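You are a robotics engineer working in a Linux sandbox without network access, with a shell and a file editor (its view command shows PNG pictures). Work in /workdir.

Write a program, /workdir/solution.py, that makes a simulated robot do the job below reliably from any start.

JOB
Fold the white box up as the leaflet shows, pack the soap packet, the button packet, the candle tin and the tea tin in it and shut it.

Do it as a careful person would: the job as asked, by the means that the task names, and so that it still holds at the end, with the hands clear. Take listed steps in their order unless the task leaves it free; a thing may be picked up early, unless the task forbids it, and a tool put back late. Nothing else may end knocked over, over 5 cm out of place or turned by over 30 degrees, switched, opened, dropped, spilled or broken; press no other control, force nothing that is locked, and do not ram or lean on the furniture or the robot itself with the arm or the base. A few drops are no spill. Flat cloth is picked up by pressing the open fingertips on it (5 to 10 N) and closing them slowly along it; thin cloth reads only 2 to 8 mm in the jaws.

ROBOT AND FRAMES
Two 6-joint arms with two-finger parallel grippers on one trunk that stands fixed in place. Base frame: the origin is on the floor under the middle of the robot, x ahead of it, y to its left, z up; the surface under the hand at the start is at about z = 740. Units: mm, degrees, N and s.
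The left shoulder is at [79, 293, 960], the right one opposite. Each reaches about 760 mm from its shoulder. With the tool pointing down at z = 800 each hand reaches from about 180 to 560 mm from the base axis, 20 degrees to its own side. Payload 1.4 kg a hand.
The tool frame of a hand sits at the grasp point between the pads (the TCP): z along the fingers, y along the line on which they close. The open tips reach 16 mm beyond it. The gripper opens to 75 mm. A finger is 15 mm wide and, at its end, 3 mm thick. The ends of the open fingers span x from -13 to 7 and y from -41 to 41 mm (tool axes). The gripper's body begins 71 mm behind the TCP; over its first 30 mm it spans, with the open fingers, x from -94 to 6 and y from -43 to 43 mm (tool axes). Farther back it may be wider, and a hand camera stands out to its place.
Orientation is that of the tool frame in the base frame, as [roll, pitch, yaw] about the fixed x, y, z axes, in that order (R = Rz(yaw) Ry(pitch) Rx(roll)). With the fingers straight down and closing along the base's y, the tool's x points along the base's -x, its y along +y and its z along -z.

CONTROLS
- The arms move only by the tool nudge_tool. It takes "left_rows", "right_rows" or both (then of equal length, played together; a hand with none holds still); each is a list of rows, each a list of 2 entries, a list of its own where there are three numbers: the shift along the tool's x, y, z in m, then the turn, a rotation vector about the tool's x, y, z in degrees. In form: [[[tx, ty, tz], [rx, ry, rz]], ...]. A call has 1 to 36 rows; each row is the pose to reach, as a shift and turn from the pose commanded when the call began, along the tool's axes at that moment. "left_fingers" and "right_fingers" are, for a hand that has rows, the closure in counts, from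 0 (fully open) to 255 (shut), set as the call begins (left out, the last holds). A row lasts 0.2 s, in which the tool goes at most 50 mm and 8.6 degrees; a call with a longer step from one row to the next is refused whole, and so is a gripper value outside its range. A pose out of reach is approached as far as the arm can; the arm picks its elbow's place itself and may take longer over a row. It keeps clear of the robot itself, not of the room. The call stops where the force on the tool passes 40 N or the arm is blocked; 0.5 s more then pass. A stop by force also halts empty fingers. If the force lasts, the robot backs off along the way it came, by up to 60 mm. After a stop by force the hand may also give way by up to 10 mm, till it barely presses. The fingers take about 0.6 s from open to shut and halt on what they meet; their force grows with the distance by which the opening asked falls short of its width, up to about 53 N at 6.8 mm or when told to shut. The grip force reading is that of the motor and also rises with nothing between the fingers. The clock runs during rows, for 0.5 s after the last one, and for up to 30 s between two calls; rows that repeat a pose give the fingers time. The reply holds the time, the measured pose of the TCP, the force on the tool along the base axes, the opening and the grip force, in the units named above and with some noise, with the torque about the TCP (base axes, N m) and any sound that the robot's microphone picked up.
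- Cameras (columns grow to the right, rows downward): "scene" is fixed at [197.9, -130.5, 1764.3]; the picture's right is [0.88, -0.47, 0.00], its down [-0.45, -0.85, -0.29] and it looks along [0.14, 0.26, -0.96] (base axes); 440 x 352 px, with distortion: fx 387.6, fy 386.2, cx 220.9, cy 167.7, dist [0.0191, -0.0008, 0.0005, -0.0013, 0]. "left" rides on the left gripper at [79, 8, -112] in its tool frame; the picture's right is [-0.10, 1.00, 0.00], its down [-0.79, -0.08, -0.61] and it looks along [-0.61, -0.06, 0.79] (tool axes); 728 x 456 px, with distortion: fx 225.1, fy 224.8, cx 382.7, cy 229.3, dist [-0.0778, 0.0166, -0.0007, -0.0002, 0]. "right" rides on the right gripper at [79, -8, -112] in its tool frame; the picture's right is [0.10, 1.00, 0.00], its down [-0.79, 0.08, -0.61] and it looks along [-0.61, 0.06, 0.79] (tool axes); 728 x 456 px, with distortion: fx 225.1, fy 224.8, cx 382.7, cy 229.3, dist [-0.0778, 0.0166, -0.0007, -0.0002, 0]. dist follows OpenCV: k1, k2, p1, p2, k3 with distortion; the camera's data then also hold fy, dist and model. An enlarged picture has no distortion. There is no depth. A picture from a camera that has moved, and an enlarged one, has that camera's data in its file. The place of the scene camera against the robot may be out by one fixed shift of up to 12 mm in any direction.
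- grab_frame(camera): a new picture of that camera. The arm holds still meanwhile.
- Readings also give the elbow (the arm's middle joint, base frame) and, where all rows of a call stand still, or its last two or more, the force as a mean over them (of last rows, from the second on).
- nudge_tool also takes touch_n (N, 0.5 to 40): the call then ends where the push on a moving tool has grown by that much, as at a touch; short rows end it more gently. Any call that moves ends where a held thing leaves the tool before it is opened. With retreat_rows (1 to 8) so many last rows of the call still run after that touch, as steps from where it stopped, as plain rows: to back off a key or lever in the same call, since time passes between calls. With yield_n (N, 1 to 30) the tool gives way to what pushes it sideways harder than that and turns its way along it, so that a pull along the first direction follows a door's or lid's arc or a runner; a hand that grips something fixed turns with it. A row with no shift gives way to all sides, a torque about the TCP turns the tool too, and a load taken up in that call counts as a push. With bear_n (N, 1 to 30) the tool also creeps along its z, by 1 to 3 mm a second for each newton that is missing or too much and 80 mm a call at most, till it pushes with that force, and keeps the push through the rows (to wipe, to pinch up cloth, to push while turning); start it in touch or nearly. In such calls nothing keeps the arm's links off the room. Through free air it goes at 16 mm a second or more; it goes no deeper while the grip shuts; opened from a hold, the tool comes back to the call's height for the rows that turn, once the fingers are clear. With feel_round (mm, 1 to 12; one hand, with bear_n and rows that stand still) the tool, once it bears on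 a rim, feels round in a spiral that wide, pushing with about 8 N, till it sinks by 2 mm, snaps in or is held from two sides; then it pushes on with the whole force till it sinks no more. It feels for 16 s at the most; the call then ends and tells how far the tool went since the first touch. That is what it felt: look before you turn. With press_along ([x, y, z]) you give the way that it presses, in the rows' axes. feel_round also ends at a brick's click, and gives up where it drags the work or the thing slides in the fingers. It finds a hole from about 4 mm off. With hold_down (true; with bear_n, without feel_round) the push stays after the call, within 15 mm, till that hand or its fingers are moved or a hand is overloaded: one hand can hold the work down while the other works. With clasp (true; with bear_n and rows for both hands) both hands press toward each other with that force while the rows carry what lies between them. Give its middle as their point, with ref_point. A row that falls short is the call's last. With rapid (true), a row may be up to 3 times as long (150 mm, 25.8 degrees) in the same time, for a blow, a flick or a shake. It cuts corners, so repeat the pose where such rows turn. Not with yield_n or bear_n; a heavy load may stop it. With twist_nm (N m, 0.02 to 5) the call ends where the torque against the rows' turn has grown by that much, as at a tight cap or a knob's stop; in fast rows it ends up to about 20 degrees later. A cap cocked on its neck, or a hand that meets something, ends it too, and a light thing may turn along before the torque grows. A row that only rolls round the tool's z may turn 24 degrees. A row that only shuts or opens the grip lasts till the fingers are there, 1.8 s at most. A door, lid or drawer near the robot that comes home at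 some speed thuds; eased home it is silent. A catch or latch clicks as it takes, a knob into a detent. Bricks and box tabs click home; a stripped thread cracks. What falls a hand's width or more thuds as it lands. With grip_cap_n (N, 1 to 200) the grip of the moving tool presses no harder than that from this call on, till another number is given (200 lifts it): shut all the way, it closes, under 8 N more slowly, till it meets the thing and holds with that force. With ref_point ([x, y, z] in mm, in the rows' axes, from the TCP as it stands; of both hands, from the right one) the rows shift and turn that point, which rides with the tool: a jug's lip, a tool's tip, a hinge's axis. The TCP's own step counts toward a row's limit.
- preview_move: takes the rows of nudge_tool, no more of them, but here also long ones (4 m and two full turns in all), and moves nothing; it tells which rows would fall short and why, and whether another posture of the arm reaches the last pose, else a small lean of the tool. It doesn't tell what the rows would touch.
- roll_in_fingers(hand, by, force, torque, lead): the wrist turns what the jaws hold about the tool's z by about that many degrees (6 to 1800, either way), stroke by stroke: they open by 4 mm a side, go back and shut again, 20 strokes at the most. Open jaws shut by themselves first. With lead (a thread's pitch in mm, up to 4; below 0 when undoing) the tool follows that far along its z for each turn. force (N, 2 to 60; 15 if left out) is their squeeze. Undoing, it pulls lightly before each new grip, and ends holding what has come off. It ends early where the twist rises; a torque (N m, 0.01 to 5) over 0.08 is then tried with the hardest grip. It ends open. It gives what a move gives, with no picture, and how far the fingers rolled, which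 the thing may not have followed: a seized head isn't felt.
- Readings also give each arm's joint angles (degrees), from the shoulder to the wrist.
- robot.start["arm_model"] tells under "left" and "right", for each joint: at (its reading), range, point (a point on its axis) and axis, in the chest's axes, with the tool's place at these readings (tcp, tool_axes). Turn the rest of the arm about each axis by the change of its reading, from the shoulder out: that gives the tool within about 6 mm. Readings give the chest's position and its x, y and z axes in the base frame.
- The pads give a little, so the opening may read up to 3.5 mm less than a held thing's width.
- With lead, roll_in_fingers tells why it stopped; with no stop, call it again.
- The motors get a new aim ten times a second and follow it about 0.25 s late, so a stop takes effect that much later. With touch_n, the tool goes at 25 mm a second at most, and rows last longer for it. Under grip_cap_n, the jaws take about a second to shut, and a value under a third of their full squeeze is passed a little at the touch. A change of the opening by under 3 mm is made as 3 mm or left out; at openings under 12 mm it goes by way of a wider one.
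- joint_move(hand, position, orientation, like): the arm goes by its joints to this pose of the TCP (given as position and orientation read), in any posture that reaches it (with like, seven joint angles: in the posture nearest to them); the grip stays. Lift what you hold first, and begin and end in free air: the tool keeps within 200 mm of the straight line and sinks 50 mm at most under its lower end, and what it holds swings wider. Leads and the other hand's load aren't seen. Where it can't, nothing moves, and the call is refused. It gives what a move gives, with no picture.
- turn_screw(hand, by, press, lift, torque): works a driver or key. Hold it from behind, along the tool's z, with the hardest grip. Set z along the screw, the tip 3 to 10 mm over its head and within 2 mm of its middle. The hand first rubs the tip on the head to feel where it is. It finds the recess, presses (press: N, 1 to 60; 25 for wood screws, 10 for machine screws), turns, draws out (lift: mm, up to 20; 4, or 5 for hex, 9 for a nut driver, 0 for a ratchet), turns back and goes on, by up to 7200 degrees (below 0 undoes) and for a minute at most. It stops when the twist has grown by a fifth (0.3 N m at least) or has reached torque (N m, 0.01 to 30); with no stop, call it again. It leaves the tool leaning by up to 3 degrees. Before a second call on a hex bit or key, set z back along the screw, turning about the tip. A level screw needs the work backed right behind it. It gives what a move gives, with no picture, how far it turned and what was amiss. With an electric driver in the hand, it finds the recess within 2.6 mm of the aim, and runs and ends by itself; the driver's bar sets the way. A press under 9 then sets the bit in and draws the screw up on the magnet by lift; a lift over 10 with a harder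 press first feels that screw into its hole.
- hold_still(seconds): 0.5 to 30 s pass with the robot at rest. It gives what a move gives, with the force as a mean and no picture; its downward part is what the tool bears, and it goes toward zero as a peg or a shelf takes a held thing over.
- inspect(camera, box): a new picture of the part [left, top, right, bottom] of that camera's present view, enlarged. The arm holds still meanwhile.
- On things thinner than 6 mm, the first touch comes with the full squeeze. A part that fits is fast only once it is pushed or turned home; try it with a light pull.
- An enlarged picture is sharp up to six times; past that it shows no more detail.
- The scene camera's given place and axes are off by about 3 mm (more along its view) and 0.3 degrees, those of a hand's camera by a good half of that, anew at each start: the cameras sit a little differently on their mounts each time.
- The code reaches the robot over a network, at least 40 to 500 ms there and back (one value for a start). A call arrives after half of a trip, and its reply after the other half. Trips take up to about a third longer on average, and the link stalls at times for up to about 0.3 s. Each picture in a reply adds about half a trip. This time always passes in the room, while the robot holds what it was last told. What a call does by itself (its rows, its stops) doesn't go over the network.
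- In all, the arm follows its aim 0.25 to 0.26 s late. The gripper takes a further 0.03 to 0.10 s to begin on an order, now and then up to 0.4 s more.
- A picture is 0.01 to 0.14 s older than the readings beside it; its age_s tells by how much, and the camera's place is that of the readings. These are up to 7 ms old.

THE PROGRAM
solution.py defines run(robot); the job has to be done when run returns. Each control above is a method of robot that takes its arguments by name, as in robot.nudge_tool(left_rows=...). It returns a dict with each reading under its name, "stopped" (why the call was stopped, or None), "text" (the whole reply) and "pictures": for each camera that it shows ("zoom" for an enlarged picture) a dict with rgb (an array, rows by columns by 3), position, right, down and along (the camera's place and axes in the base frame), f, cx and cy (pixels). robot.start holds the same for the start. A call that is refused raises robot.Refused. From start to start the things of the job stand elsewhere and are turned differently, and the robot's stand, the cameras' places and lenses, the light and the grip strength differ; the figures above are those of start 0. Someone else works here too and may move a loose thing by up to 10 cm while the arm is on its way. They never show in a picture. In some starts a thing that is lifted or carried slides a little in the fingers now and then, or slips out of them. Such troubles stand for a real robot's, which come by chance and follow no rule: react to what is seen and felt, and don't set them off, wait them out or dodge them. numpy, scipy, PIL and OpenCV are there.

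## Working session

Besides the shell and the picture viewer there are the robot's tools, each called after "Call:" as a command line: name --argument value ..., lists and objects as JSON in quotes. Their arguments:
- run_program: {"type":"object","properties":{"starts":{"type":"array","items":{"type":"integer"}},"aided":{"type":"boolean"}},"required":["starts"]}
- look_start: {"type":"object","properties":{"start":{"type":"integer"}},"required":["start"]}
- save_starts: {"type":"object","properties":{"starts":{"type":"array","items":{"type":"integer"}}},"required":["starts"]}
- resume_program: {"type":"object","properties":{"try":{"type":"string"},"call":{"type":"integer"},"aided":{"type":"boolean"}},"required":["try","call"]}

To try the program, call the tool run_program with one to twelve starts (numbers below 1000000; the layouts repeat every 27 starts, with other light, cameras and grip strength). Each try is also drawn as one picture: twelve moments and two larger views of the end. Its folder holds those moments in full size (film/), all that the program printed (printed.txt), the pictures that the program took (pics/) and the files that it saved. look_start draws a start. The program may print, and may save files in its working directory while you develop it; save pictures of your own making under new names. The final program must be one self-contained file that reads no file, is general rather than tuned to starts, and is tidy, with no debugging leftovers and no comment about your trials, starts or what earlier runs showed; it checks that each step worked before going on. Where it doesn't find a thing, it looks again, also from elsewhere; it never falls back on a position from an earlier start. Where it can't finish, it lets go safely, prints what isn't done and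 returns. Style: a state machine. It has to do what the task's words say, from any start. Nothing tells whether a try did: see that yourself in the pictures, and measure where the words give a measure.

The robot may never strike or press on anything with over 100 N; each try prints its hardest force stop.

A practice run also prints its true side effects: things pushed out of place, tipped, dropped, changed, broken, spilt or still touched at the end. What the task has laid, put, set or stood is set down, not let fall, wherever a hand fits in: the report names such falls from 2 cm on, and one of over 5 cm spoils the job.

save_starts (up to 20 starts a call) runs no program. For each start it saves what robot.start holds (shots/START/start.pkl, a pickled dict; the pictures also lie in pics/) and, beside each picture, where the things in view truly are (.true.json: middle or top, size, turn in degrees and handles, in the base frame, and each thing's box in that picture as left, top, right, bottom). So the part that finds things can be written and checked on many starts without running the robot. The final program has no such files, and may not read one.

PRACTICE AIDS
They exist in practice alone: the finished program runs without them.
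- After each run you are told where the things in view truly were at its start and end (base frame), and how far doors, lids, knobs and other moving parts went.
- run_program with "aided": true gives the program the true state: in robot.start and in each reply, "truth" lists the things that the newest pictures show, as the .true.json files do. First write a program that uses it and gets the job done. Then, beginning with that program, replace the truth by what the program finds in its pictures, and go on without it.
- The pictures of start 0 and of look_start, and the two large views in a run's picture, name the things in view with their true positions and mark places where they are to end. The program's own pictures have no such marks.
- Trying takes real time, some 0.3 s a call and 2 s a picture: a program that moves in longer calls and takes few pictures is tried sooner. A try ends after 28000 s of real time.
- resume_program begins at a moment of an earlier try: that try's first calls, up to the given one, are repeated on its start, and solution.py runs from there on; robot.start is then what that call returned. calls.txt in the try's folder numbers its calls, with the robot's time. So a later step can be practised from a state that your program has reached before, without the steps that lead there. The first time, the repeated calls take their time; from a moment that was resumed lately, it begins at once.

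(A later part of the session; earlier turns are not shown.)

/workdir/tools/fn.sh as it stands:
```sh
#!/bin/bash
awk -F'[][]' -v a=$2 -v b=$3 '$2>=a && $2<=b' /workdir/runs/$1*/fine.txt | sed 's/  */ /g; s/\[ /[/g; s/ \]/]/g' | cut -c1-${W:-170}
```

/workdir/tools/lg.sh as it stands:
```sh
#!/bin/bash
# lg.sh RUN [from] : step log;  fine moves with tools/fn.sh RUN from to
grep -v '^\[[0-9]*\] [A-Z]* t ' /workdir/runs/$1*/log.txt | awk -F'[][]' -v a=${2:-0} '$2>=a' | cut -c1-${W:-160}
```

Call:
run_program --starts '[65,42,43,49,51,53]' --aided true

```text
start 65: the program ran to its end; ended at 1107 s after 1175 calls; force stops 0; side effects: none; picture: runs/069_start65/film.png
truly, at the start (base frame, mm): white box middle [354.0, 82.0, 741.0], turned -94.0 degrees; soap packet middle [357.0, 322.0, 749.0], turned -113.0 degrees; white box inside top [356.0, 82.0, 743.0], turned -94.0 degrees; button packet middle [339.0, -147.0, 749.0], turned -120.0 degrees; candle tin middle [482.0, 325.0, 750.0], turned -21.0 degrees; tea tin middle [267.0, -274.0, 750.0], turned 163.0 degrees; white box right side middle [346.0, -38.0, 741.0], turned to 0.0 degrees (shut 90.0, open 0.0); white box right front ear middle [252.0, -32.0, 741.0], turned to -0.0 degrees (shut 90.0, open 0.0); white box right back ear middle [438.0, -44.0, 741.0], turned to 0.0 degrees (shut 90.0, open 0.0); white box left front ear middle [267.0, 208.0, 741.0], turned to -0.0 degrees (shut 90.0, open 0.0); white box left side middle [362.0, 202.0, 741.0], turned to 0.0 degrees (shut 90.0, open 0.0); white box front wall middle [262.0, 88.0, 741.0], turned to -0.0 degrees (shut 90.0, open 0.0); white box wall top middle [235.0, 89.0, 741.0], turned to -0.0 degrees (shut 90.0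, open 0.0); white box back wall middle [447.0, 76.0, 741.0], turned to -0.0 degrees (shut 90.0, open 0.0); white box inner wall middle [208.0, 91.0, 741.0], turned to -0.0 degrees (shut 90.0, open 0.0); white box right lid wing middle [530.0, -40.0, 741.0], turned to 0.0 degrees (shut 90.0, open 0.0)
truly, at the end (base frame, mm): white box middle [325.0, -62.0, 741.0], turned -1.0 degrees; white box lid flap middle [325.0, -118.0, 806.0], turned to 89.2 degrees (shut 90.0, open 0.0); white box wall top middle [325.0, -129.0, 788.0], turned to 93.6 degrees (shut 90.0, open 0.0); white box lid middle [325.0, -51.0, 807.0], turned to 77.9 degrees (shut 90.0, open 0.0); white box front wall middle [325.0, -132.0, 765.0], turned to 89.3 degrees (shut 90.0, open 0.0); white box back wall middle [326.0, 8.0, 765.0], turned to 85.6 degrees (shut 90.0, open 0.0); white box left back ear middle [256.0, 4.0, 765.0], turned to 89.3 degrees (shut 90.0, open 0.0); white box left lid wing middle [233.0, -58.0, 791.0], turned to 89.7 degrees (shut 90.0, open 0.0); white box right side middle [422.0, -63.0, 765.0], turned to 89.5 degrees (shut 90.0, open 0.0); white box left side middle [229.0, -62.0, 765.0], turned to 89.5 degrees (shut 90.0, open 0.0); orange t-shirt middle [432.0, -481.0, 766.0], its own corners (two of the hem, then the upper outer ends) [[451.0, -481.0, 741.0], [395.0, -442.0, 741.0], [360.0, -419.0, 745.0], [522.0, -519.0, 741.0]], the middle of its top edge [382.0, -377.0, 741.0], 24% lying open; white box leaflet middle [739.0, 132.0, 873.0], turned -81.0 degrees
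truly, parts that move: white box right side turns from 90 (shut) to 0 (open) degrees: 0 at the start, 0 to 135.2 on the way, 89.5 at the end; white box right front ear turns from 90 (shut) to 0 (open) degrees: -0 at the start, -1.7 to 146.7 on the way, 89.6 at the end; white box right back ear turns from 90 (shut) to 0 (open) degrees: 0 at the start, -1.7 to 160.2 on the way, 89.3 at the end; white box left front ear turns from 90 (shut) to 0 (open) degrees: -0 at the start, -0.9 to 145 on the way, 89.6 at the end; white box left side turns from 90 (shut) to 0 (open) degrees: 0 at the start, 0 to 134.6 on the way, 89.5 at the end; white box front wall turns from 90 (shut) to 0 (open) degrees: -0 at the start, -0 to 95.2 on the way, 89.3 at the end; white box wall top turns from 90 (shut) to 0 (open) degrees: -0 at the start, -0 to 97.6 on the way, 93.6 at the end; white box back wall turns from 90 (shut) to 0 (open) degrees: -0 at the start, -0.7 to 90.5 on the way, 85.6 at the end
Trouble while trying to shut the box: could not press the lid down in 4 tries
Not done: shut the box

start 42: the program ran to its end; ended at 1519 s after 1126 calls; force stops 0; side effects: none; picture: runs/069_start42/film.png
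truly, at the start (base frame, mm): white box middle [381.0, 0.0, 741.0], turned -88.0 degrees; soap packet middle [276.0, 214.0, 749.0], turned -37.0 degrees; white box inside top [383.0, 0.0, 743.0], turned -88.0 degrees; button packet middle [331.0, -208.0, 749.0], turned 109.0 degrees; candle tin middle [496.0, 213.0, 750.0], turned 119.0 degrees; tea tin middle [511.0, -285.0, 750.0], turned -165.0 degrees; white box left side middle [378.0, 120.0, 741.0], turned to 0.0 degrees (shut 90.0, open 0.0); white box left front ear middle [283.0, 117.0, 741.0], turned to -0.0 degrees (shut 90.0, open 0.0); white box left back ear middle [470.0, 123.0, 741.0], turned to 0.0 degrees (shut 90.0, open 0.0); white box right front ear middle [290.0, -123.0, 741.0], turned to -0.0 degrees (shut 90.0, open 0.0); white box right side middle [385.0, -120.0, 741.0], turned to 0.0 degrees (shut 90.0, open 0.0); white box front wall middle [289.0, -3.0, 741.0], turned to -0.0 degrees (shut 90.0, open 0.0); white box wall top middle [262.0, -3.0, 741.0], turned to -0.0 degrees (shut 90.0, open 0.0); white box inner wall middle [235.0, -4.0, 741.0], turned to -0.0 degrees (shut 90.0, open 0.0); white box back wall middle [474.0, 3.0, 741.0], turned to -0.0 degrees (shut 90.0, open 0.0); white box left lid wing middle [561.0, 115.0, 741.0], turned to 0.0 degrees (shut 90.0, open 0.0)
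truly, at the end (base frame, mm): white box middle [319.0, -59.0, 741.0], turned 0.0 degrees; white box inside top [319.0, -57.0, 743.0], turned 0.0 degrees; white box wall top middle [319.0, -125.0, 789.0], turned to 87.2 degrees (shut 90.0, open 0.0); white box front wall middle [319.0, -128.0, 765.0], turned to 89.4 degrees (shut 90.0, open 0.0); white box inner wall middle [319.0, -121.0, 766.0], turned to 91.9 degrees (shut 90.0, open 0.0); white box lid flap middle [319.0, -116.0, 769.0], turned to 86.9 degrees (shut 90.0, open 0.0); white box left front ear middle [252.0, -125.0, 765.0], turned to 89.6 degrees (shut 90.0, open 0.0); white box lid middle [319.0, -52.0, 789.0], turned to 92.6 degrees (shut 90.0, open 0.0); white box right side middle [416.0, -59.0, 765.0], turned to 89.7 degrees (shut 90.0, open 0.0); white box left lid wing middle [228.0, -54.0, 771.0], turned to 92.5 degrees (shut 90.0, open 0.0); white box left side middle [223.0, -59.0, 765.0], turned to 89.2 degrees (shut 90.0, open 0.0); white box back wall middle [319.0, 12.0, 765.0], turned to 87.3 degrees (shut 90.0, open 0.0); white box left back ear middle [249.0, 7.0, 765.0], turned to 89.4 degrees (shut 90.0, open 0.0); orange t-shirt middle [482.0, -581.0, 766.0], its own corners (two of the hem, then the upper outer ends) [[501.0, -581.0, 741.0], [445.0, -542.0, 741.0], [410.0, -519.0, 745.0], [572.0, -619.0, 741.0]], the middle of its top edge [432.0, -477.0, 741.0], 24% lying open
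truly, parts that move: white box left side turns from 90 (shut) to 0 (open) degrees: 0 at the start, 0 to 134.4 on the way, 89.2 at the end; white box left front ear turns from 90 (shut) to 0 (open) degrees: -0 at the start, -0.5 to 146.9 on the way, 89.6 at the end; white box left back ear turns from 90 (shut) to 0 (open) degrees: 0 at the start, -0.5 to 160.1 on the way, 89.4 at the end; white box right front ear turns from 90 (shut) to 0 (open) degrees: -0 at the start, -1.7 to 145.2 on the way, 89.6 at the end; white box right side turns from 90 (shut) to 0 (open) degrees: 0 at the start, 0 to 135.2 on the way, 89.7 at the end; white box front wall turns from 90 (shut) to 0 (open) degrees: -0 at the start, -0 to 95.3 on the way, 89.4 at the end; white box wall top turns from 90 (shut) to 0 (open) degrees: -0 at the start, -0 to 97.2 on the way, 87.2 at the end; white box inner wall turns from 90 (shut) to 0 (open) degrees: -0 at the start, -0 to 109.5 on the way, 91.9 at the end
The box is folded, packed and shut.

start 43: the program ran to its end; ended at 1275 s after 1185 calls; force stops 0; side effects: none; picture: runs/069_start43/film.png
truly, at the start (base frame, mm): white box middle [410.0, -14.0, 741.0], turned -90.0 degrees; soap packet middle [286.0, 251.0, 749.0], turned 163.0 degrees; white box inside top [412.0, -14.0, 743.0], turned -90.0 degrees; button packet middle [383.0, -380.0, 749.0], turned -162.0 degrees; candle tin middle [528.0, 280.0, 750.0], turned 177.0 degrees; tea tin middle [344.0, -254.0, 750.0], turned 95.0 degrees; white box left front ear middle [316.0, 106.0, 741.0], turned to -0.0 degrees (shut 90.0, open 0.0); white box left side middle [411.0, 106.0, 741.0], turned to 0.0 degrees (shut 90.0, open 0.0); white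 box front wall middle [318.0, -14.0, 741.0], turned to -0.0 degrees (shut 90.0, open 0.0); white box wall top middle [291.0, -14.0, 741.0], turned to -0.0 degrees (shut 90.0, open 0.0); white box inner wall middle [264.0, -14.0, 741.0], turned to -0.0 degrees (shut 90.0, open 0.0); white box right front ear middle [315.0, -134.0, 741.0], turned to -0.0 degrees (shut 90.0, open 0.0); white box left back ear middle [503.0, 106.0, 741.0], turned to 0.0 degrees (shut 90.0, open 0.0); white box right side middle [410.0, -134.0, 741.0], turned to 0.0 degrees (shut 90.0, open 0.0); white box back wall middle [503.0, -14.0, 741.0], turned to -0.0 degrees (shut 90.0, open 0.0); white box right back ear middle [503.0, -134.0, 741.0], turned to 0.0 degrees (shut 90.0, open 0.0)
truly, at the end (base frame, mm): white box middle [332.0, -61.0, 741.0], turned -1.0 degrees; white box inside top [332.0, -60.0, 743.0], turned -1.0 degrees; white box wall top middle [330.0, -127.0, 789.0], turned to 86.5 degrees (shut 90.0, open 0.0); white box front wall middle [330.0, -131.0, 765.0], turned to 89.4 degrees (shut 90.0, open 0.0); white box inner wall middle [330.0, -124.0, 766.0], turned to 92.6 degrees (shut 90.0, open 0.0); white box lid flap middle [331.0, -119.0, 770.0], turned to 87.0 degrees (shut 90.0, open 0.0); white box left front ear middle [263.0, -126.0, 765.0], turned to 89.6 degrees (shut 90.0, open 0.0); white box lid middle [332.0, -54.0, 789.0], turned to 92.5 degrees (shut 90.0, open 0.0); white box left lid wing middle [240.0, -55.0, 771.0], turned to 91.5 degrees (shut 90.0, open 0.0); white box left side middle [235.0, -59.0, 765.0], turned to 89.2 degrees (shut 90.0, open 0.0); white box right side middle [428.0, -64.0, 765.0], turned to 89.7 degrees (shut 90.0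, open 0.0); white box back wall middle [334.0, 9.0, 765.0], turned to 87.3 degrees (shut 90.0, open 0.0); white box left back ear middle [263.0, 6.0, 765.0], turned to 89.4 degrees (shut 90.0, open 0.0); orange t-shirt middle [482.0, -581.0, 766.0], its own corners (two of the hem, then the upper outer ends) [[501.0, -581.0, 741.0], [445.0, -542.0, 741.0], [410.0, -519.0, 745.0], [572.0, -619.0, 741.0]], the middle of its top edge [432.0, -477.0, 741.0], 24% lying open
truly, parts that move: white box left front ear turns from 90 (shut) to 0 (open) degrees: -0 at the start, -1.1 to 143.2 on the way, 89.6 at the end; white box left side turns from 90 (shut) to 0 (open) degrees: 0 at the start, 0 to 134.8 on the way, 89.2 at the end; white box front wall turns from 90 (shut) to 0 (open) degrees: -0 at the start, -0 to 94.6 on the way, 89.4 at the end; white box wall top turns from 90 (shut) to 0 (open) degrees: -0 at the start, -0 to 97.7 on the way, 86.5 at the end; white box inner wall turns from 90 (shut) to 0 (open) degrees: -0 at the start, -0 to 107.5 on the way, 92.6 at the end; white box right front ear turns from 90 (shut) to 0 (open) degrees: -0 at the start, -0.8 to 145 on the way, 89.6 at the end; white box left back ear turns from 90 (shut) to 0 (open) degrees: 0 at the start, -1.1 to 160 on the way, 89.4 at the end; white box right side turns from 90 (shut) to 0 (open) degrees: 0 at the start, 0 to 134.6 on the way, 89.7 at the end
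Trouble while trying to pack the things: stopped in row 17 (left hand): the held thing left the tool; the commanded pose is now the measured one
The box is folded, packed and shut.

start 49: the program ran to its end; ended at 1251 s after 1236 calls; force stops 0; side effects: none; picture: runs/069_start49/film.png
truly, at the start (base frame, mm): white box middle [294.0, -42.0, 741.0], turned -70.0 degrees; soap packet middle [391.0, 289.0, 749.0], turned -54.0 degrees; white box inside top [295.0, -41.0, 743.0], turned -70.0 degrees; button packet middle [218.0, -352.0, 749.0], turned -41.0 degrees; candle tin middle [346.0, 207.0, 750.0], turned -20.0 degrees; tea tin middle [397.0, -234.0, 750.0], turned -39.0 degrees; white box left side middle [253.0, 71.0, 741.0], turned to 0.0 degrees (shut 90.0, open 0.0); white box left back ear middle [339.0, 102.0, 741.0], turned to 0.0 degrees (shut 90.0, open 0.0); white box left front ear middle [164.0, 38.0, 741.0], turned to -0.0 degrees (shut 90.0, open 0.0); white box right side middle [335.0, -155.0, 741.0], turned to 0.0 degrees (shut 90.0, open 0.0); white box right front ear middle [246.0, -187.0, 741.0], turned to -0.0 degrees (shut 90.0, open 0.0); white box back wall middle [381.0, -10.0, 741.0], turned to -0.0 degrees (shut 90.0, open 0.0); white box front wall middle [207.0, -74.0, 741.0], turned to -0.0 degrees (shut 90.0, open 0.0); white box left lid wing middle [428.0, 124.0, 741.0], turned to 0.0 degrees (shut 90.0, open 0.0); white box right back ear middle [422.0, -123.0, 741.0], turned to 0.0 degrees (shut 90.0, open 0.0); white box wall top middle [181.0, -83.0, 741.0], turned to -0.0 degrees (shut 90.0, open 0.0)
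truly, at the end (base frame, mm): white box wall top middle [323.0, -135.0, 789.0], turned to 88.3 degrees (shut 90.0, open 0.0); white box front wall middle [323.0, -138.0, 765.0], turned to 89.4 degrees (shut 90.0, open 0.0); white box inner wall middle [323.0, -131.0, 766.0], turned to 90.8 degrees (shut 90.0, open 0.0); white box lid flap middle [323.0, -126.0, 770.0], turned to 87.0 degrees (shut 90.0, open 0.0); white box left front ear middle [256.0, -132.0, 765.0], turned to 89.6 degrees (shut 90.0, open 0.0); white box lid middle [325.0, -61.0, 789.0], turned to 92.5 degrees (shut 90.0, open 0.0); white box left lid wing middle [234.0, -62.0, 771.0], turned to 91.6 degrees (shut 90.0, open 0.0); white box right side middle [422.0, -72.0, 765.0], turned to 89.6 degrees (shut 90.0, open 0.0); white box left side middle [228.0, -66.0, 765.0], turned to 89.2 degrees (shut 90.0, open 0.0); white box back wall middle [327.0, 2.0, 765.0], turned to 87.3 degrees (shut 90.0, open 0.0); orange t-shirt middle [382.0, -581.0, 766.0], its own corners (two of the hem, then the upper outer ends) [[401.0, -581.0, 741.0], [345.0, -542.0, 741.0], [310.0, -519.0, 745.0], [472.0, -619.0, 741.0]], the middle of its top edge [332.0, -477.0, 741.0], 24% lying open; white box left back ear middle [257.0, -1.0, 765.0], turned to 89.4 degrees (shut 90.0, open 0.0)
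truly, parts that move: white box left side turns from 90 (shut) to 0 (open) degrees: 0 at the start, 0 to 135.6 on the way, 89.2 at the end; white box left back ear turns from 90 (shut) to 0 (open) degrees: 0 at the start, -2.5 to 158.4 on the way, 89.4 at the end; white box left front ear turns from 90 (shut) to 0 (open) degrees: -0 at the start, -2.5 to 144.8 on the way, 89.6 at the end; white box right side turns from 90 (shut) to 0 (open) degrees: 0 at the start, 0 to 134.6 on the way, 89.6 at the end; white box right front ear turns from 90 (shut) to 0 (open) degrees: -0 at the start, -0.8 to 146.1 on the way, 89.6 at the end; white box back wall turns from 90 (shut) to 0 (open) degrees: -0 at the start, -0.6 to 90.6 on the way, 87.3 at the end; white box front wall turns from 90 (shut) to 0 (open) degrees: -0 at the start, -0 to 98.6 on the way, 89.4 at the end; white box left lid wing turns from 90 (shut) to 0 (open) degrees: 0 at the start, 0 to 155.5 on the way, 91.6 at the end
Trouble while trying to fold the sides up: the candle tin is no longer under the hand
Trouble while trying to fold the sides up: stopped in row 2 (left hand): the held thing left the tool; the commanded pose is now the measured one
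The box is folded, packed and shut.

start 51: the program ran to its end; ended at 1548 s after 1215 calls; force stops 0; side effects: none; picture: runs/069_start51/film.png
truly, at the start (base frame, mm): white box middle [405.0, 40.0, 741.0], turned -88.0 degrees; soap packet middle [386.0, 276.0, 749.0], turned -165.0 degrees; white box inside top [407.0, 40.0, 743.0], turned -88.0 degrees; button packet middle [433.0, -152.0, 749.0], turned -4.0 degrees; candle tin middle [621.0, 322.0, 750.0], turned -149.0 degrees; tea tin middle [300.0, -233.0, 750.0], turned 158.0 degrees; white box right front ear middle [314.0, -83.0, 741.0], turned to -0.0 degrees (shut 90.0, open 0.0); white box left front ear middle [306.0, 157.0, 741.0], turned to -0.0 degrees (shut 90.0, open 0.0); white box inner wall middle [259.0, 35.0, 741.0], turned to -0.0 degrees (shut 90.0, open 0.0); white box wall top middle [285.0, 36.0, 741.0], turned to -0.0 degrees (shut 90.0, open 0.0); white box left side middle [401.0, 160.0, 741.0], turned to 0.0 degrees (shut 90.0, open 0.0); white box front wall middle [312.0, 37.0, 741.0], turned to -0.0 degrees (shut 90.0, open 0.0); white box right side middle [409.0, -80.0, 741.0], turned to 0.0 degrees (shut 90.0, open 0.0); white box left back ear middle [493.0, 163.0, 741.0], turned to 0.0 degrees (shut 90.0, open 0.0); white box right back ear middle [501.0, -77.0, 741.0], turned to 0.0 degrees (shut 90.0, open 0.0); white box back wall middle [498.0, 43.0, 741.0], turned to -0.0 degrees (shut 90.0, open 0.0)
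truly, at the end (base frame, mm): white box middle [315.0, -57.0, 741.0], turned 0.0 degrees; soap packet middle [364.0, -29.0, 752.0], turned 179.0 degrees; white box inside top [315.0, -55.0, 743.0], turned 0.0 degrees; button packet middle [362.0, -76.0, 752.0], turned -1.0 degrees; candle tin middle [621.0, 322.0, 750.0], turned -149.0 degrees; tea tin middle [305.0, -319.0, 750.0], turned 146.0 degrees; white box lid flap middle [317.0, 155.0, 862.0], turned to 55.3 degrees (shut 90.0, open 0.0); white box lid middle [316.0, 103.0, 806.0], turned to -1.0 degrees (shut 90.0, open 0.0); white box left lid wing middle [225.0, 96.0, 822.0], turned to 91.9 degrees (shut 90.0, open 0.0); white box right lid wing middle [407.0, 94.0, 822.0], turned to 93.1 degrees (shut 90.0, open 0.0); white box wall top middle [315.0, -123.0, 789.0], turned to 89.9 degrees (shut 90.0, open 0.0); white box front wall middle [315.0, -126.0, 765.0], turned to 89.4 degrees (shut 90.0, open 0.0); white box inner wall middle [315.0, -119.0, 765.0], turned to 89.2 degrees (shut 90.0, open 0.0); white box left front ear middle [247.0, -122.0, 765.0], turned to 89.6 degrees (shut 90.0, open 0.0); white box back wall middle [316.0, 32.0, 756.0], turned to 36.3 degrees (shut 90.0, open 0.0); white box left back ear middle [245.0, 9.0, 765.0], turned to 92.0 degrees (shut 90.0, open 0.0)
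truly, parts that move: white box right front ear turns from 90 (shut) to 0 (open) degrees: -0 at the start, -1.1 to 146.9 on the way, 89.6 at the end; white box left front ear turns from 90 (shut) to 0 (open) degrees: -0 at the start, -1.8 to 144.7 on the way, 89.6 at the end; white box inner wall turns from 90 (shut) to 0 (open) degrees: -0 at the start, -0 to 108.3 on the way, 89.2 at the end; white box wall top turns from 90 (shut) to 0 (open) degrees: -0 at the start, -0 to 98 on the way, 89.9 at the end; white box left side turns from 90 (shut) to 0 (open) degrees: 0 at the start, 0 to 135.2 on the way, 89.2 at the end; white box front wall turns from 90 (shut) to 0 (open) degrees: -0 at the start, -0 to 98.3 on the way, 89.4 at the end; white box right side turns from 90 (shut) to 0 (open) degrees: 0 at the start, 0 to 134.7 on the way, 89.7 at the end; white box left back ear turns from 90 (shut) to 0 (open) degrees: 0 at the start, -1.8 to 160.9 on the way, 92 at the end
Trouble while trying to fold the sides up: stopped in row 2 (left hand): the held thing left the tool; the commanded pose is now the measured one
Trouble while backing off: stopped in row 1 (left hand): the held thing left the tool; the commanded pose is now the measured one
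Trouble while trying to pack the things: the candle tin is no longer under the hand
Trouble while trying to pack the things: the candle tin is no longer under the hand
Trouble while trying to pack the things: the candle tin is no longer under the hand
Trouble while trying to pack the things: the candle tin is no longer under the hand
Trouble while trying to pack the things: the candle tin is no longer under the hand
Trouble while trying to pack the things: the candle tin is no longer under the hand
Trouble while trying to pack the things: the candle tin is no longer under the hand
Trouble while trying to pack the things: could not pack the candle tin in 7 tries
Not done: pack the things; shut the box

start 53: the program ran to its end; ended at 1278 s after 1263 calls; force stops 0; side effects: none; picture: runs/069_start53/film.png
truly, at the start (base frame, mm): white box middle [326.0, 10.0, 741.0], turned -80.0 degrees; soap packet middle [598.0, 195.0, 749.0], turned -70.0 degrees; white box inside top [328.0, 10.0, 743.0], turned -80.0 degrees; button packet middle [275.0, -295.0, 749.0], turned 79.0 degrees; candle tin middle [365.0, 243.0, 750.0], turned -125.0 degrees; tea tin middle [433.0, -218.0, 750.0], turned -41.0 degrees; white box left side middle [304.0, 128.0, 741.0], turned to 0.0 degrees (shut 90.0, open 0.0); white box left back ear middle [395.0, 145.0, 741.0], turned to 0.0 degrees (shut 90.0, open 0.0); white box left front ear middle [211.0, 111.0, 741.0], turned to -0.0 degrees (shut 90.0, open 0.0); white box right front ear middle [254.0, -125.0, 741.0], turned to -0.0 degrees (shut 90.0, open 0.0); white box back wall middle [417.0, 27.0, 741.0], turned to -0.0 degrees (shut 90.0, open 0.0); white box right side middle [347.0,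 -108.0, 741.0], turned to 0.0 degrees (shut 90.0, open 0.0); white box front wall middle [235.0, -7.0, 741.0], turned to -0.0 degrees (shut 90.0, open 0.0); white box wall top middle [208.0, -11.0, 741.0], turned to -0.0 degrees (shut 90.0, open 0.0); white box left lid wing middle [486.0, 151.0, 741.0], turned to 0.0 degrees (shut 90.0, open 0.0); white box inner wall middle [182.0, -16.0, 741.0], turned to -0.0 degrees (shut 90.0, open 0.0)
truly, at the end (base frame, mm): white box middle [325.0, -71.0, 741.0], turned -3.0 degrees; white box inside top [325.0, -69.0, 743.0], turned -3.0 degrees; white box wall top middle [322.0, -137.0, 789.0], turned to 88.6 degrees (shut 90.0, open 0.0); white box front wall middle [322.0, -140.0, 765.0], turned to 89.4 degrees (shut 90.0, open 0.0); white box inner wall middle [322.0, -133.0, 766.0], turned to 90.5 degrees (shut 90.0, open 0.0); white box lid flap middle [322.0, -128.0, 770.0], turned to 87.0 degrees (shut 90.0, open 0.0); white box left front ear middle [254.0, -133.0, 765.0], turned to 89.6 degrees (shut 90.0, open 0.0); white box lid middle [325.0, -64.0, 789.0], turned to 92.5 degrees (shut 90.0, open 0.0); white box right side middle [422.0, -76.0, 765.0], turned to 89.6 degrees (shut 90.0, open 0.0); white box left lid wing middle [233.0, -62.0, 771.0], turned to 88.9 degrees (shut 90.0, open 0.0); white box left side middle [228.0, -66.0, 765.0], turned to 89.2 degrees (shut 90.0, open 0.0); orange t-shirt middle [431.0, -531.0, 766.0], its own corners (two of the hem, then the upper outer ends) [[451.0, -531.0, 741.0], [395.0, -493.0, 741.0], [360.0, -469.0, 745.0], [522.0, -569.0, 741.0]], the middle of its top edge [382.0, -427.0, 741.0], 24% lying open; white box back wall middle [329.0, -1.0, 765.0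], turned to 87.3 degrees (shut 90.0, open 0.0); white box left back ear middle [258.0, -1.0, 765.0], turned to 89.4 degrees (shut 90.0, open 0.0)
truly, parts that move: white box left side turns from 90 (shut) to 0 (open) degrees: 0 at the start, 0 to 133.7 on the way, 89.2 at the end; white box left back ear turns from 90 (shut) to 0 (open) degrees: 0 at the start, 0 to 160.2 on the way, 89.4 at the end; white box left front ear turns from 90 (shut) to 0 (open) degrees: -0 at the start, -0 to 145 on the way, 89.6 at the end; white box right front ear turns from 90 (shut) to 0 (open) degrees: -0 at the start, -3.8 to 144.8 on the way, 89.6 at the end; white box back wall turns from 90 (shut) to 0 (open) degrees: -0 at the start, -1.1 to 90.6 on the way, 87.3 at the end; white box right side turns from 90 (shut) to 0 (open) degrees: 0 at the start, 0 to 136.3 on the way, 89.6 at the end; white box front wall turns from 90 (shut) to 0 (open) degrees: -0 at the start, -0 to 96.2 on the way, 89.4 at the end; white box wall top turns from 90 (shut) to 0 (open) degrees: -0 at the start, -0 to 97.5 on the way, 88.6 at the end
Trouble while trying to fold the lid's flap: right hand would fall short: row 2, 3, 4 (row 2: joint 4 at its end (1 is at the shoulder); short by 21.0 mm and 4.0 degrees; no clear posture reaches the last pose from here; it does with the tool turned by [15.0, 0.0, 0.0] degrees about the base axes)
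Trouble while backing off: right hand would fall short: row 3 (row 3: joint 4 at its end (1 is at the shoulder); short by 27.0 mm and 1.0 degrees; no clear posture reaches the last pose from here; it does with the tool turned by [15.0, 0.0, 0.0] degrees about the base axes)
The box is folded, packed and shut.
```

```bash
cd /workdir; tools/lg.sh 069_start65 480 | grep -v "locate" | cut -c1-150 | awk 'NR<10 || /pick|put|shut|press|bring|FAIL/ || NR>58' | head -40; n=$(grep -m1 "bring_lid" runs/069_start65/log.txt | sed 's/\[\([0-9]*\).*/\1/'); tools/fn.sh 069_start65 $((n+10)) $((n+50)) | cut -c1-140
```

```text
[498]     swing  94.2 (335,4,90) front=83 inner=7 LFE=87 LS=74 RFE=88 RS=79 rim=8
[507]   raise_front   (335,4,90) front=52 inner=2 LFE=78 LS=78 RFE=79 rim=28
[511]     look 0.82 (333,3,90) err(-2,-1,-0) front=50/52 rim=31/28 inner=4/2
[556]   roll_inner_wall   (335,3,90) front=90 inner=99 LFE=90 LS=89 RFE=90 RS=89 rim=80
[560]     look 0.75 (334,3,90) err(-1,-0,-0) front=89/90 rim=90/80 inner=90/99
[564]     look 0.76 (334,3,90) err(-1,-0,-0) rim=90/80 inner=90/99
[575]   press_rim   (335,3,90) inner=92 rim=87
[579]     look 0.74 (334,3,90) err(-1,-0,-0) front=90/89 rim=91/87 inner=90/92 LFE=86/90
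[583]     look 0.76 (333,3,90) err(-2,-0,-0) 
[933]   pick soap packet left  (326,-63,89) 
[947]   put   (325,-63,89) back=36 RBE=89
[967]   pick button packet right  (325,-63,89) 
[981]   put   (325,-63,89) 
[1001]   pick candle tin left  (325,-63,89) 
[1017]   put   (325,-63,89) 
[1037]   pick tea tin right  (325,-63,89) 
[1051]   put   (325,-63,89) 
[1075]     bring_lid_over   (325,-63,89) back=90 lid=54
[1107]   shut   (325,-63,89) back=86 flap=89 lid=78
[1122]   press_lid   (325,-63,89) inner=87 rim=92
[1137]   press_lid   (325,-63,89) LW=90 RW=91
[1152]   press_lid   (325,-63,89) 
[1156]     look 0.70 (324,-63,90) err(-1,-0,1) inner=90/86 back=86/86 lid=78/78 flap=92/89 RBE=84/89 RW=97/90
[1167]   press_lid   (325,-62,89) 
[1171]     look 0.67 (324,-63,89) err(-1,-1,0) inner=90/86 back=87/86 lid=78/78 flap=51/89 RBE=84/89 RW=97/90
[1171] FAILURE could not press the lid down in 4 tries
[1085] go (325, -63, 89) flap=76 lid=60 | l [73.1 -39.2 38.] F [-1. -0.1 -0.6] g0 | r [-66.7 -40. 87.4] F [0.7 0. -2.5] g66 
[1087] go (325, -62, 90) flap=83 lid=64 | l [73.4 -39.8 36.9] F [-1.5 -0. -0.5] g0 | r [-63.6 -39.9 75.7] F [1.3 -0. -2.3] g66 
[1089] go (325, -62, 90) flap=91 | l [72.8 -39.3 37.6] F [-2.2 -0.2 -0.4] g0 | r [-59.4 -40. 72.7] F [1.9 0.1 -2.5] g66 
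[1091] go (325, -62, 90) flap=97 | l [72.2 -40. 37.4] F [-2.2 -0. -0.2] g0 | r [-56.5 -39.5 70.1] F [2.3 0.2 -2.] g66 
[1093] go (325, -62, 90) lid=66 | l [72.2 -40. 37.4] F [-2.1 -0. -0.2] g0 | r [-56.5 -39.5 67.2] F [2.5 -0. -2.2] g66 
[1095] go (325, -62, 90) flap=98 lid=67 | l [72.3 -40. 37.3] F [-2.3 -0. -0.2] g0 | r [-56. -39.4 64.4] F [3.1 -0.3 -5.4] g66 
[1097] go (325, -62, 90) flap=95 lid=73 | l [72.6 -39.7 36.7] F [-2.7 -0.2 -0.1] g0 | r [7.5 -38.9 69.] F [4.2 0.1 -8.] g66 
[1099] go (325, -62, 90) back=87 flap=92 lid=76 | l [74.1 -39.7 36.5] F [-3.6 -0.3 -0.4] g0 | r [9. -39.6 67.5] F [4.1 -0.3 -13.5] g66 
[1101] go (325, -63, 89) back=86 flap=89 lid=78 | l [74.2 -39.6 35.5] F [-1.4 -0. -0.4] g0 | r [12.3 -40.2 65.5] F [0.9 -0.3 -16.2] g75 
[1103] go (325, -63, 89) | l [74. -39.6 35.1] F [-1.1 -0. -0.2] g0 | r [12. -40.4 65.2] F [1. -0.3 -18.2] g75 
[1105] go (325, -63, 89) | l [74. -39.5 35.1] F [-1. -0. -0.2] g0 | r [-25. -41.1 65.3] F [-0.9 -0.3 -4.] g75 
[1107] go (325, -63, 89) | l [132.3 -36.8 75.8] F [1.9 -0.2 1.4] g0 | r [-30.6 -37.5 126.6] F [-0.5 -0.4 1.2] g75 
[1115] go (325, -63, 89) | r [-53.5 1.2 82.3] F [1.5 -0.3 -11.9] g25 
[1117] go (325, -63, 89) | r [-53.1 1.3 81.4] F [2.4 -0.5 -19.] g25 
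[1119] go (325, -63, 89) rim=91 inner=88 | r [-55.4 3.7 78.] F [2.1 -0.4 -28.] g25 !r30
[1122] lift (325, -63, 89) rim=92 inner=87 LW=90 RW=91 | r [-54.7 2.9 118.6] F [-0.1 -0.4 0.6] g26 
```

```bash
cd /workdir; ls; wc -l src/*.py; ls runs | tail -20
```

```text
exp
old
pics
runs
shots
solution.py
src
start0
tools
   214 src/arm.py
    48 src/base0.py
    41 src/devrig.py
    86 src/devrun.py
   154 src/find.py
   476 src/fold.py
   113 src/geom.py
   275 src/job.py
   153 src/model.py
   237 src/scene.py
   172 src/track.py
   157 src/view.py
  2126 total
065_start36
065_start37
065_start40
065_start44
065_start50
065_start68
066_start0
067_start0
068_start33
068_start38
068_start48
068_start63
068_start67
068_start77
069_start42
069_start43
069_start49
069_start51
069_start53
069_start65
```

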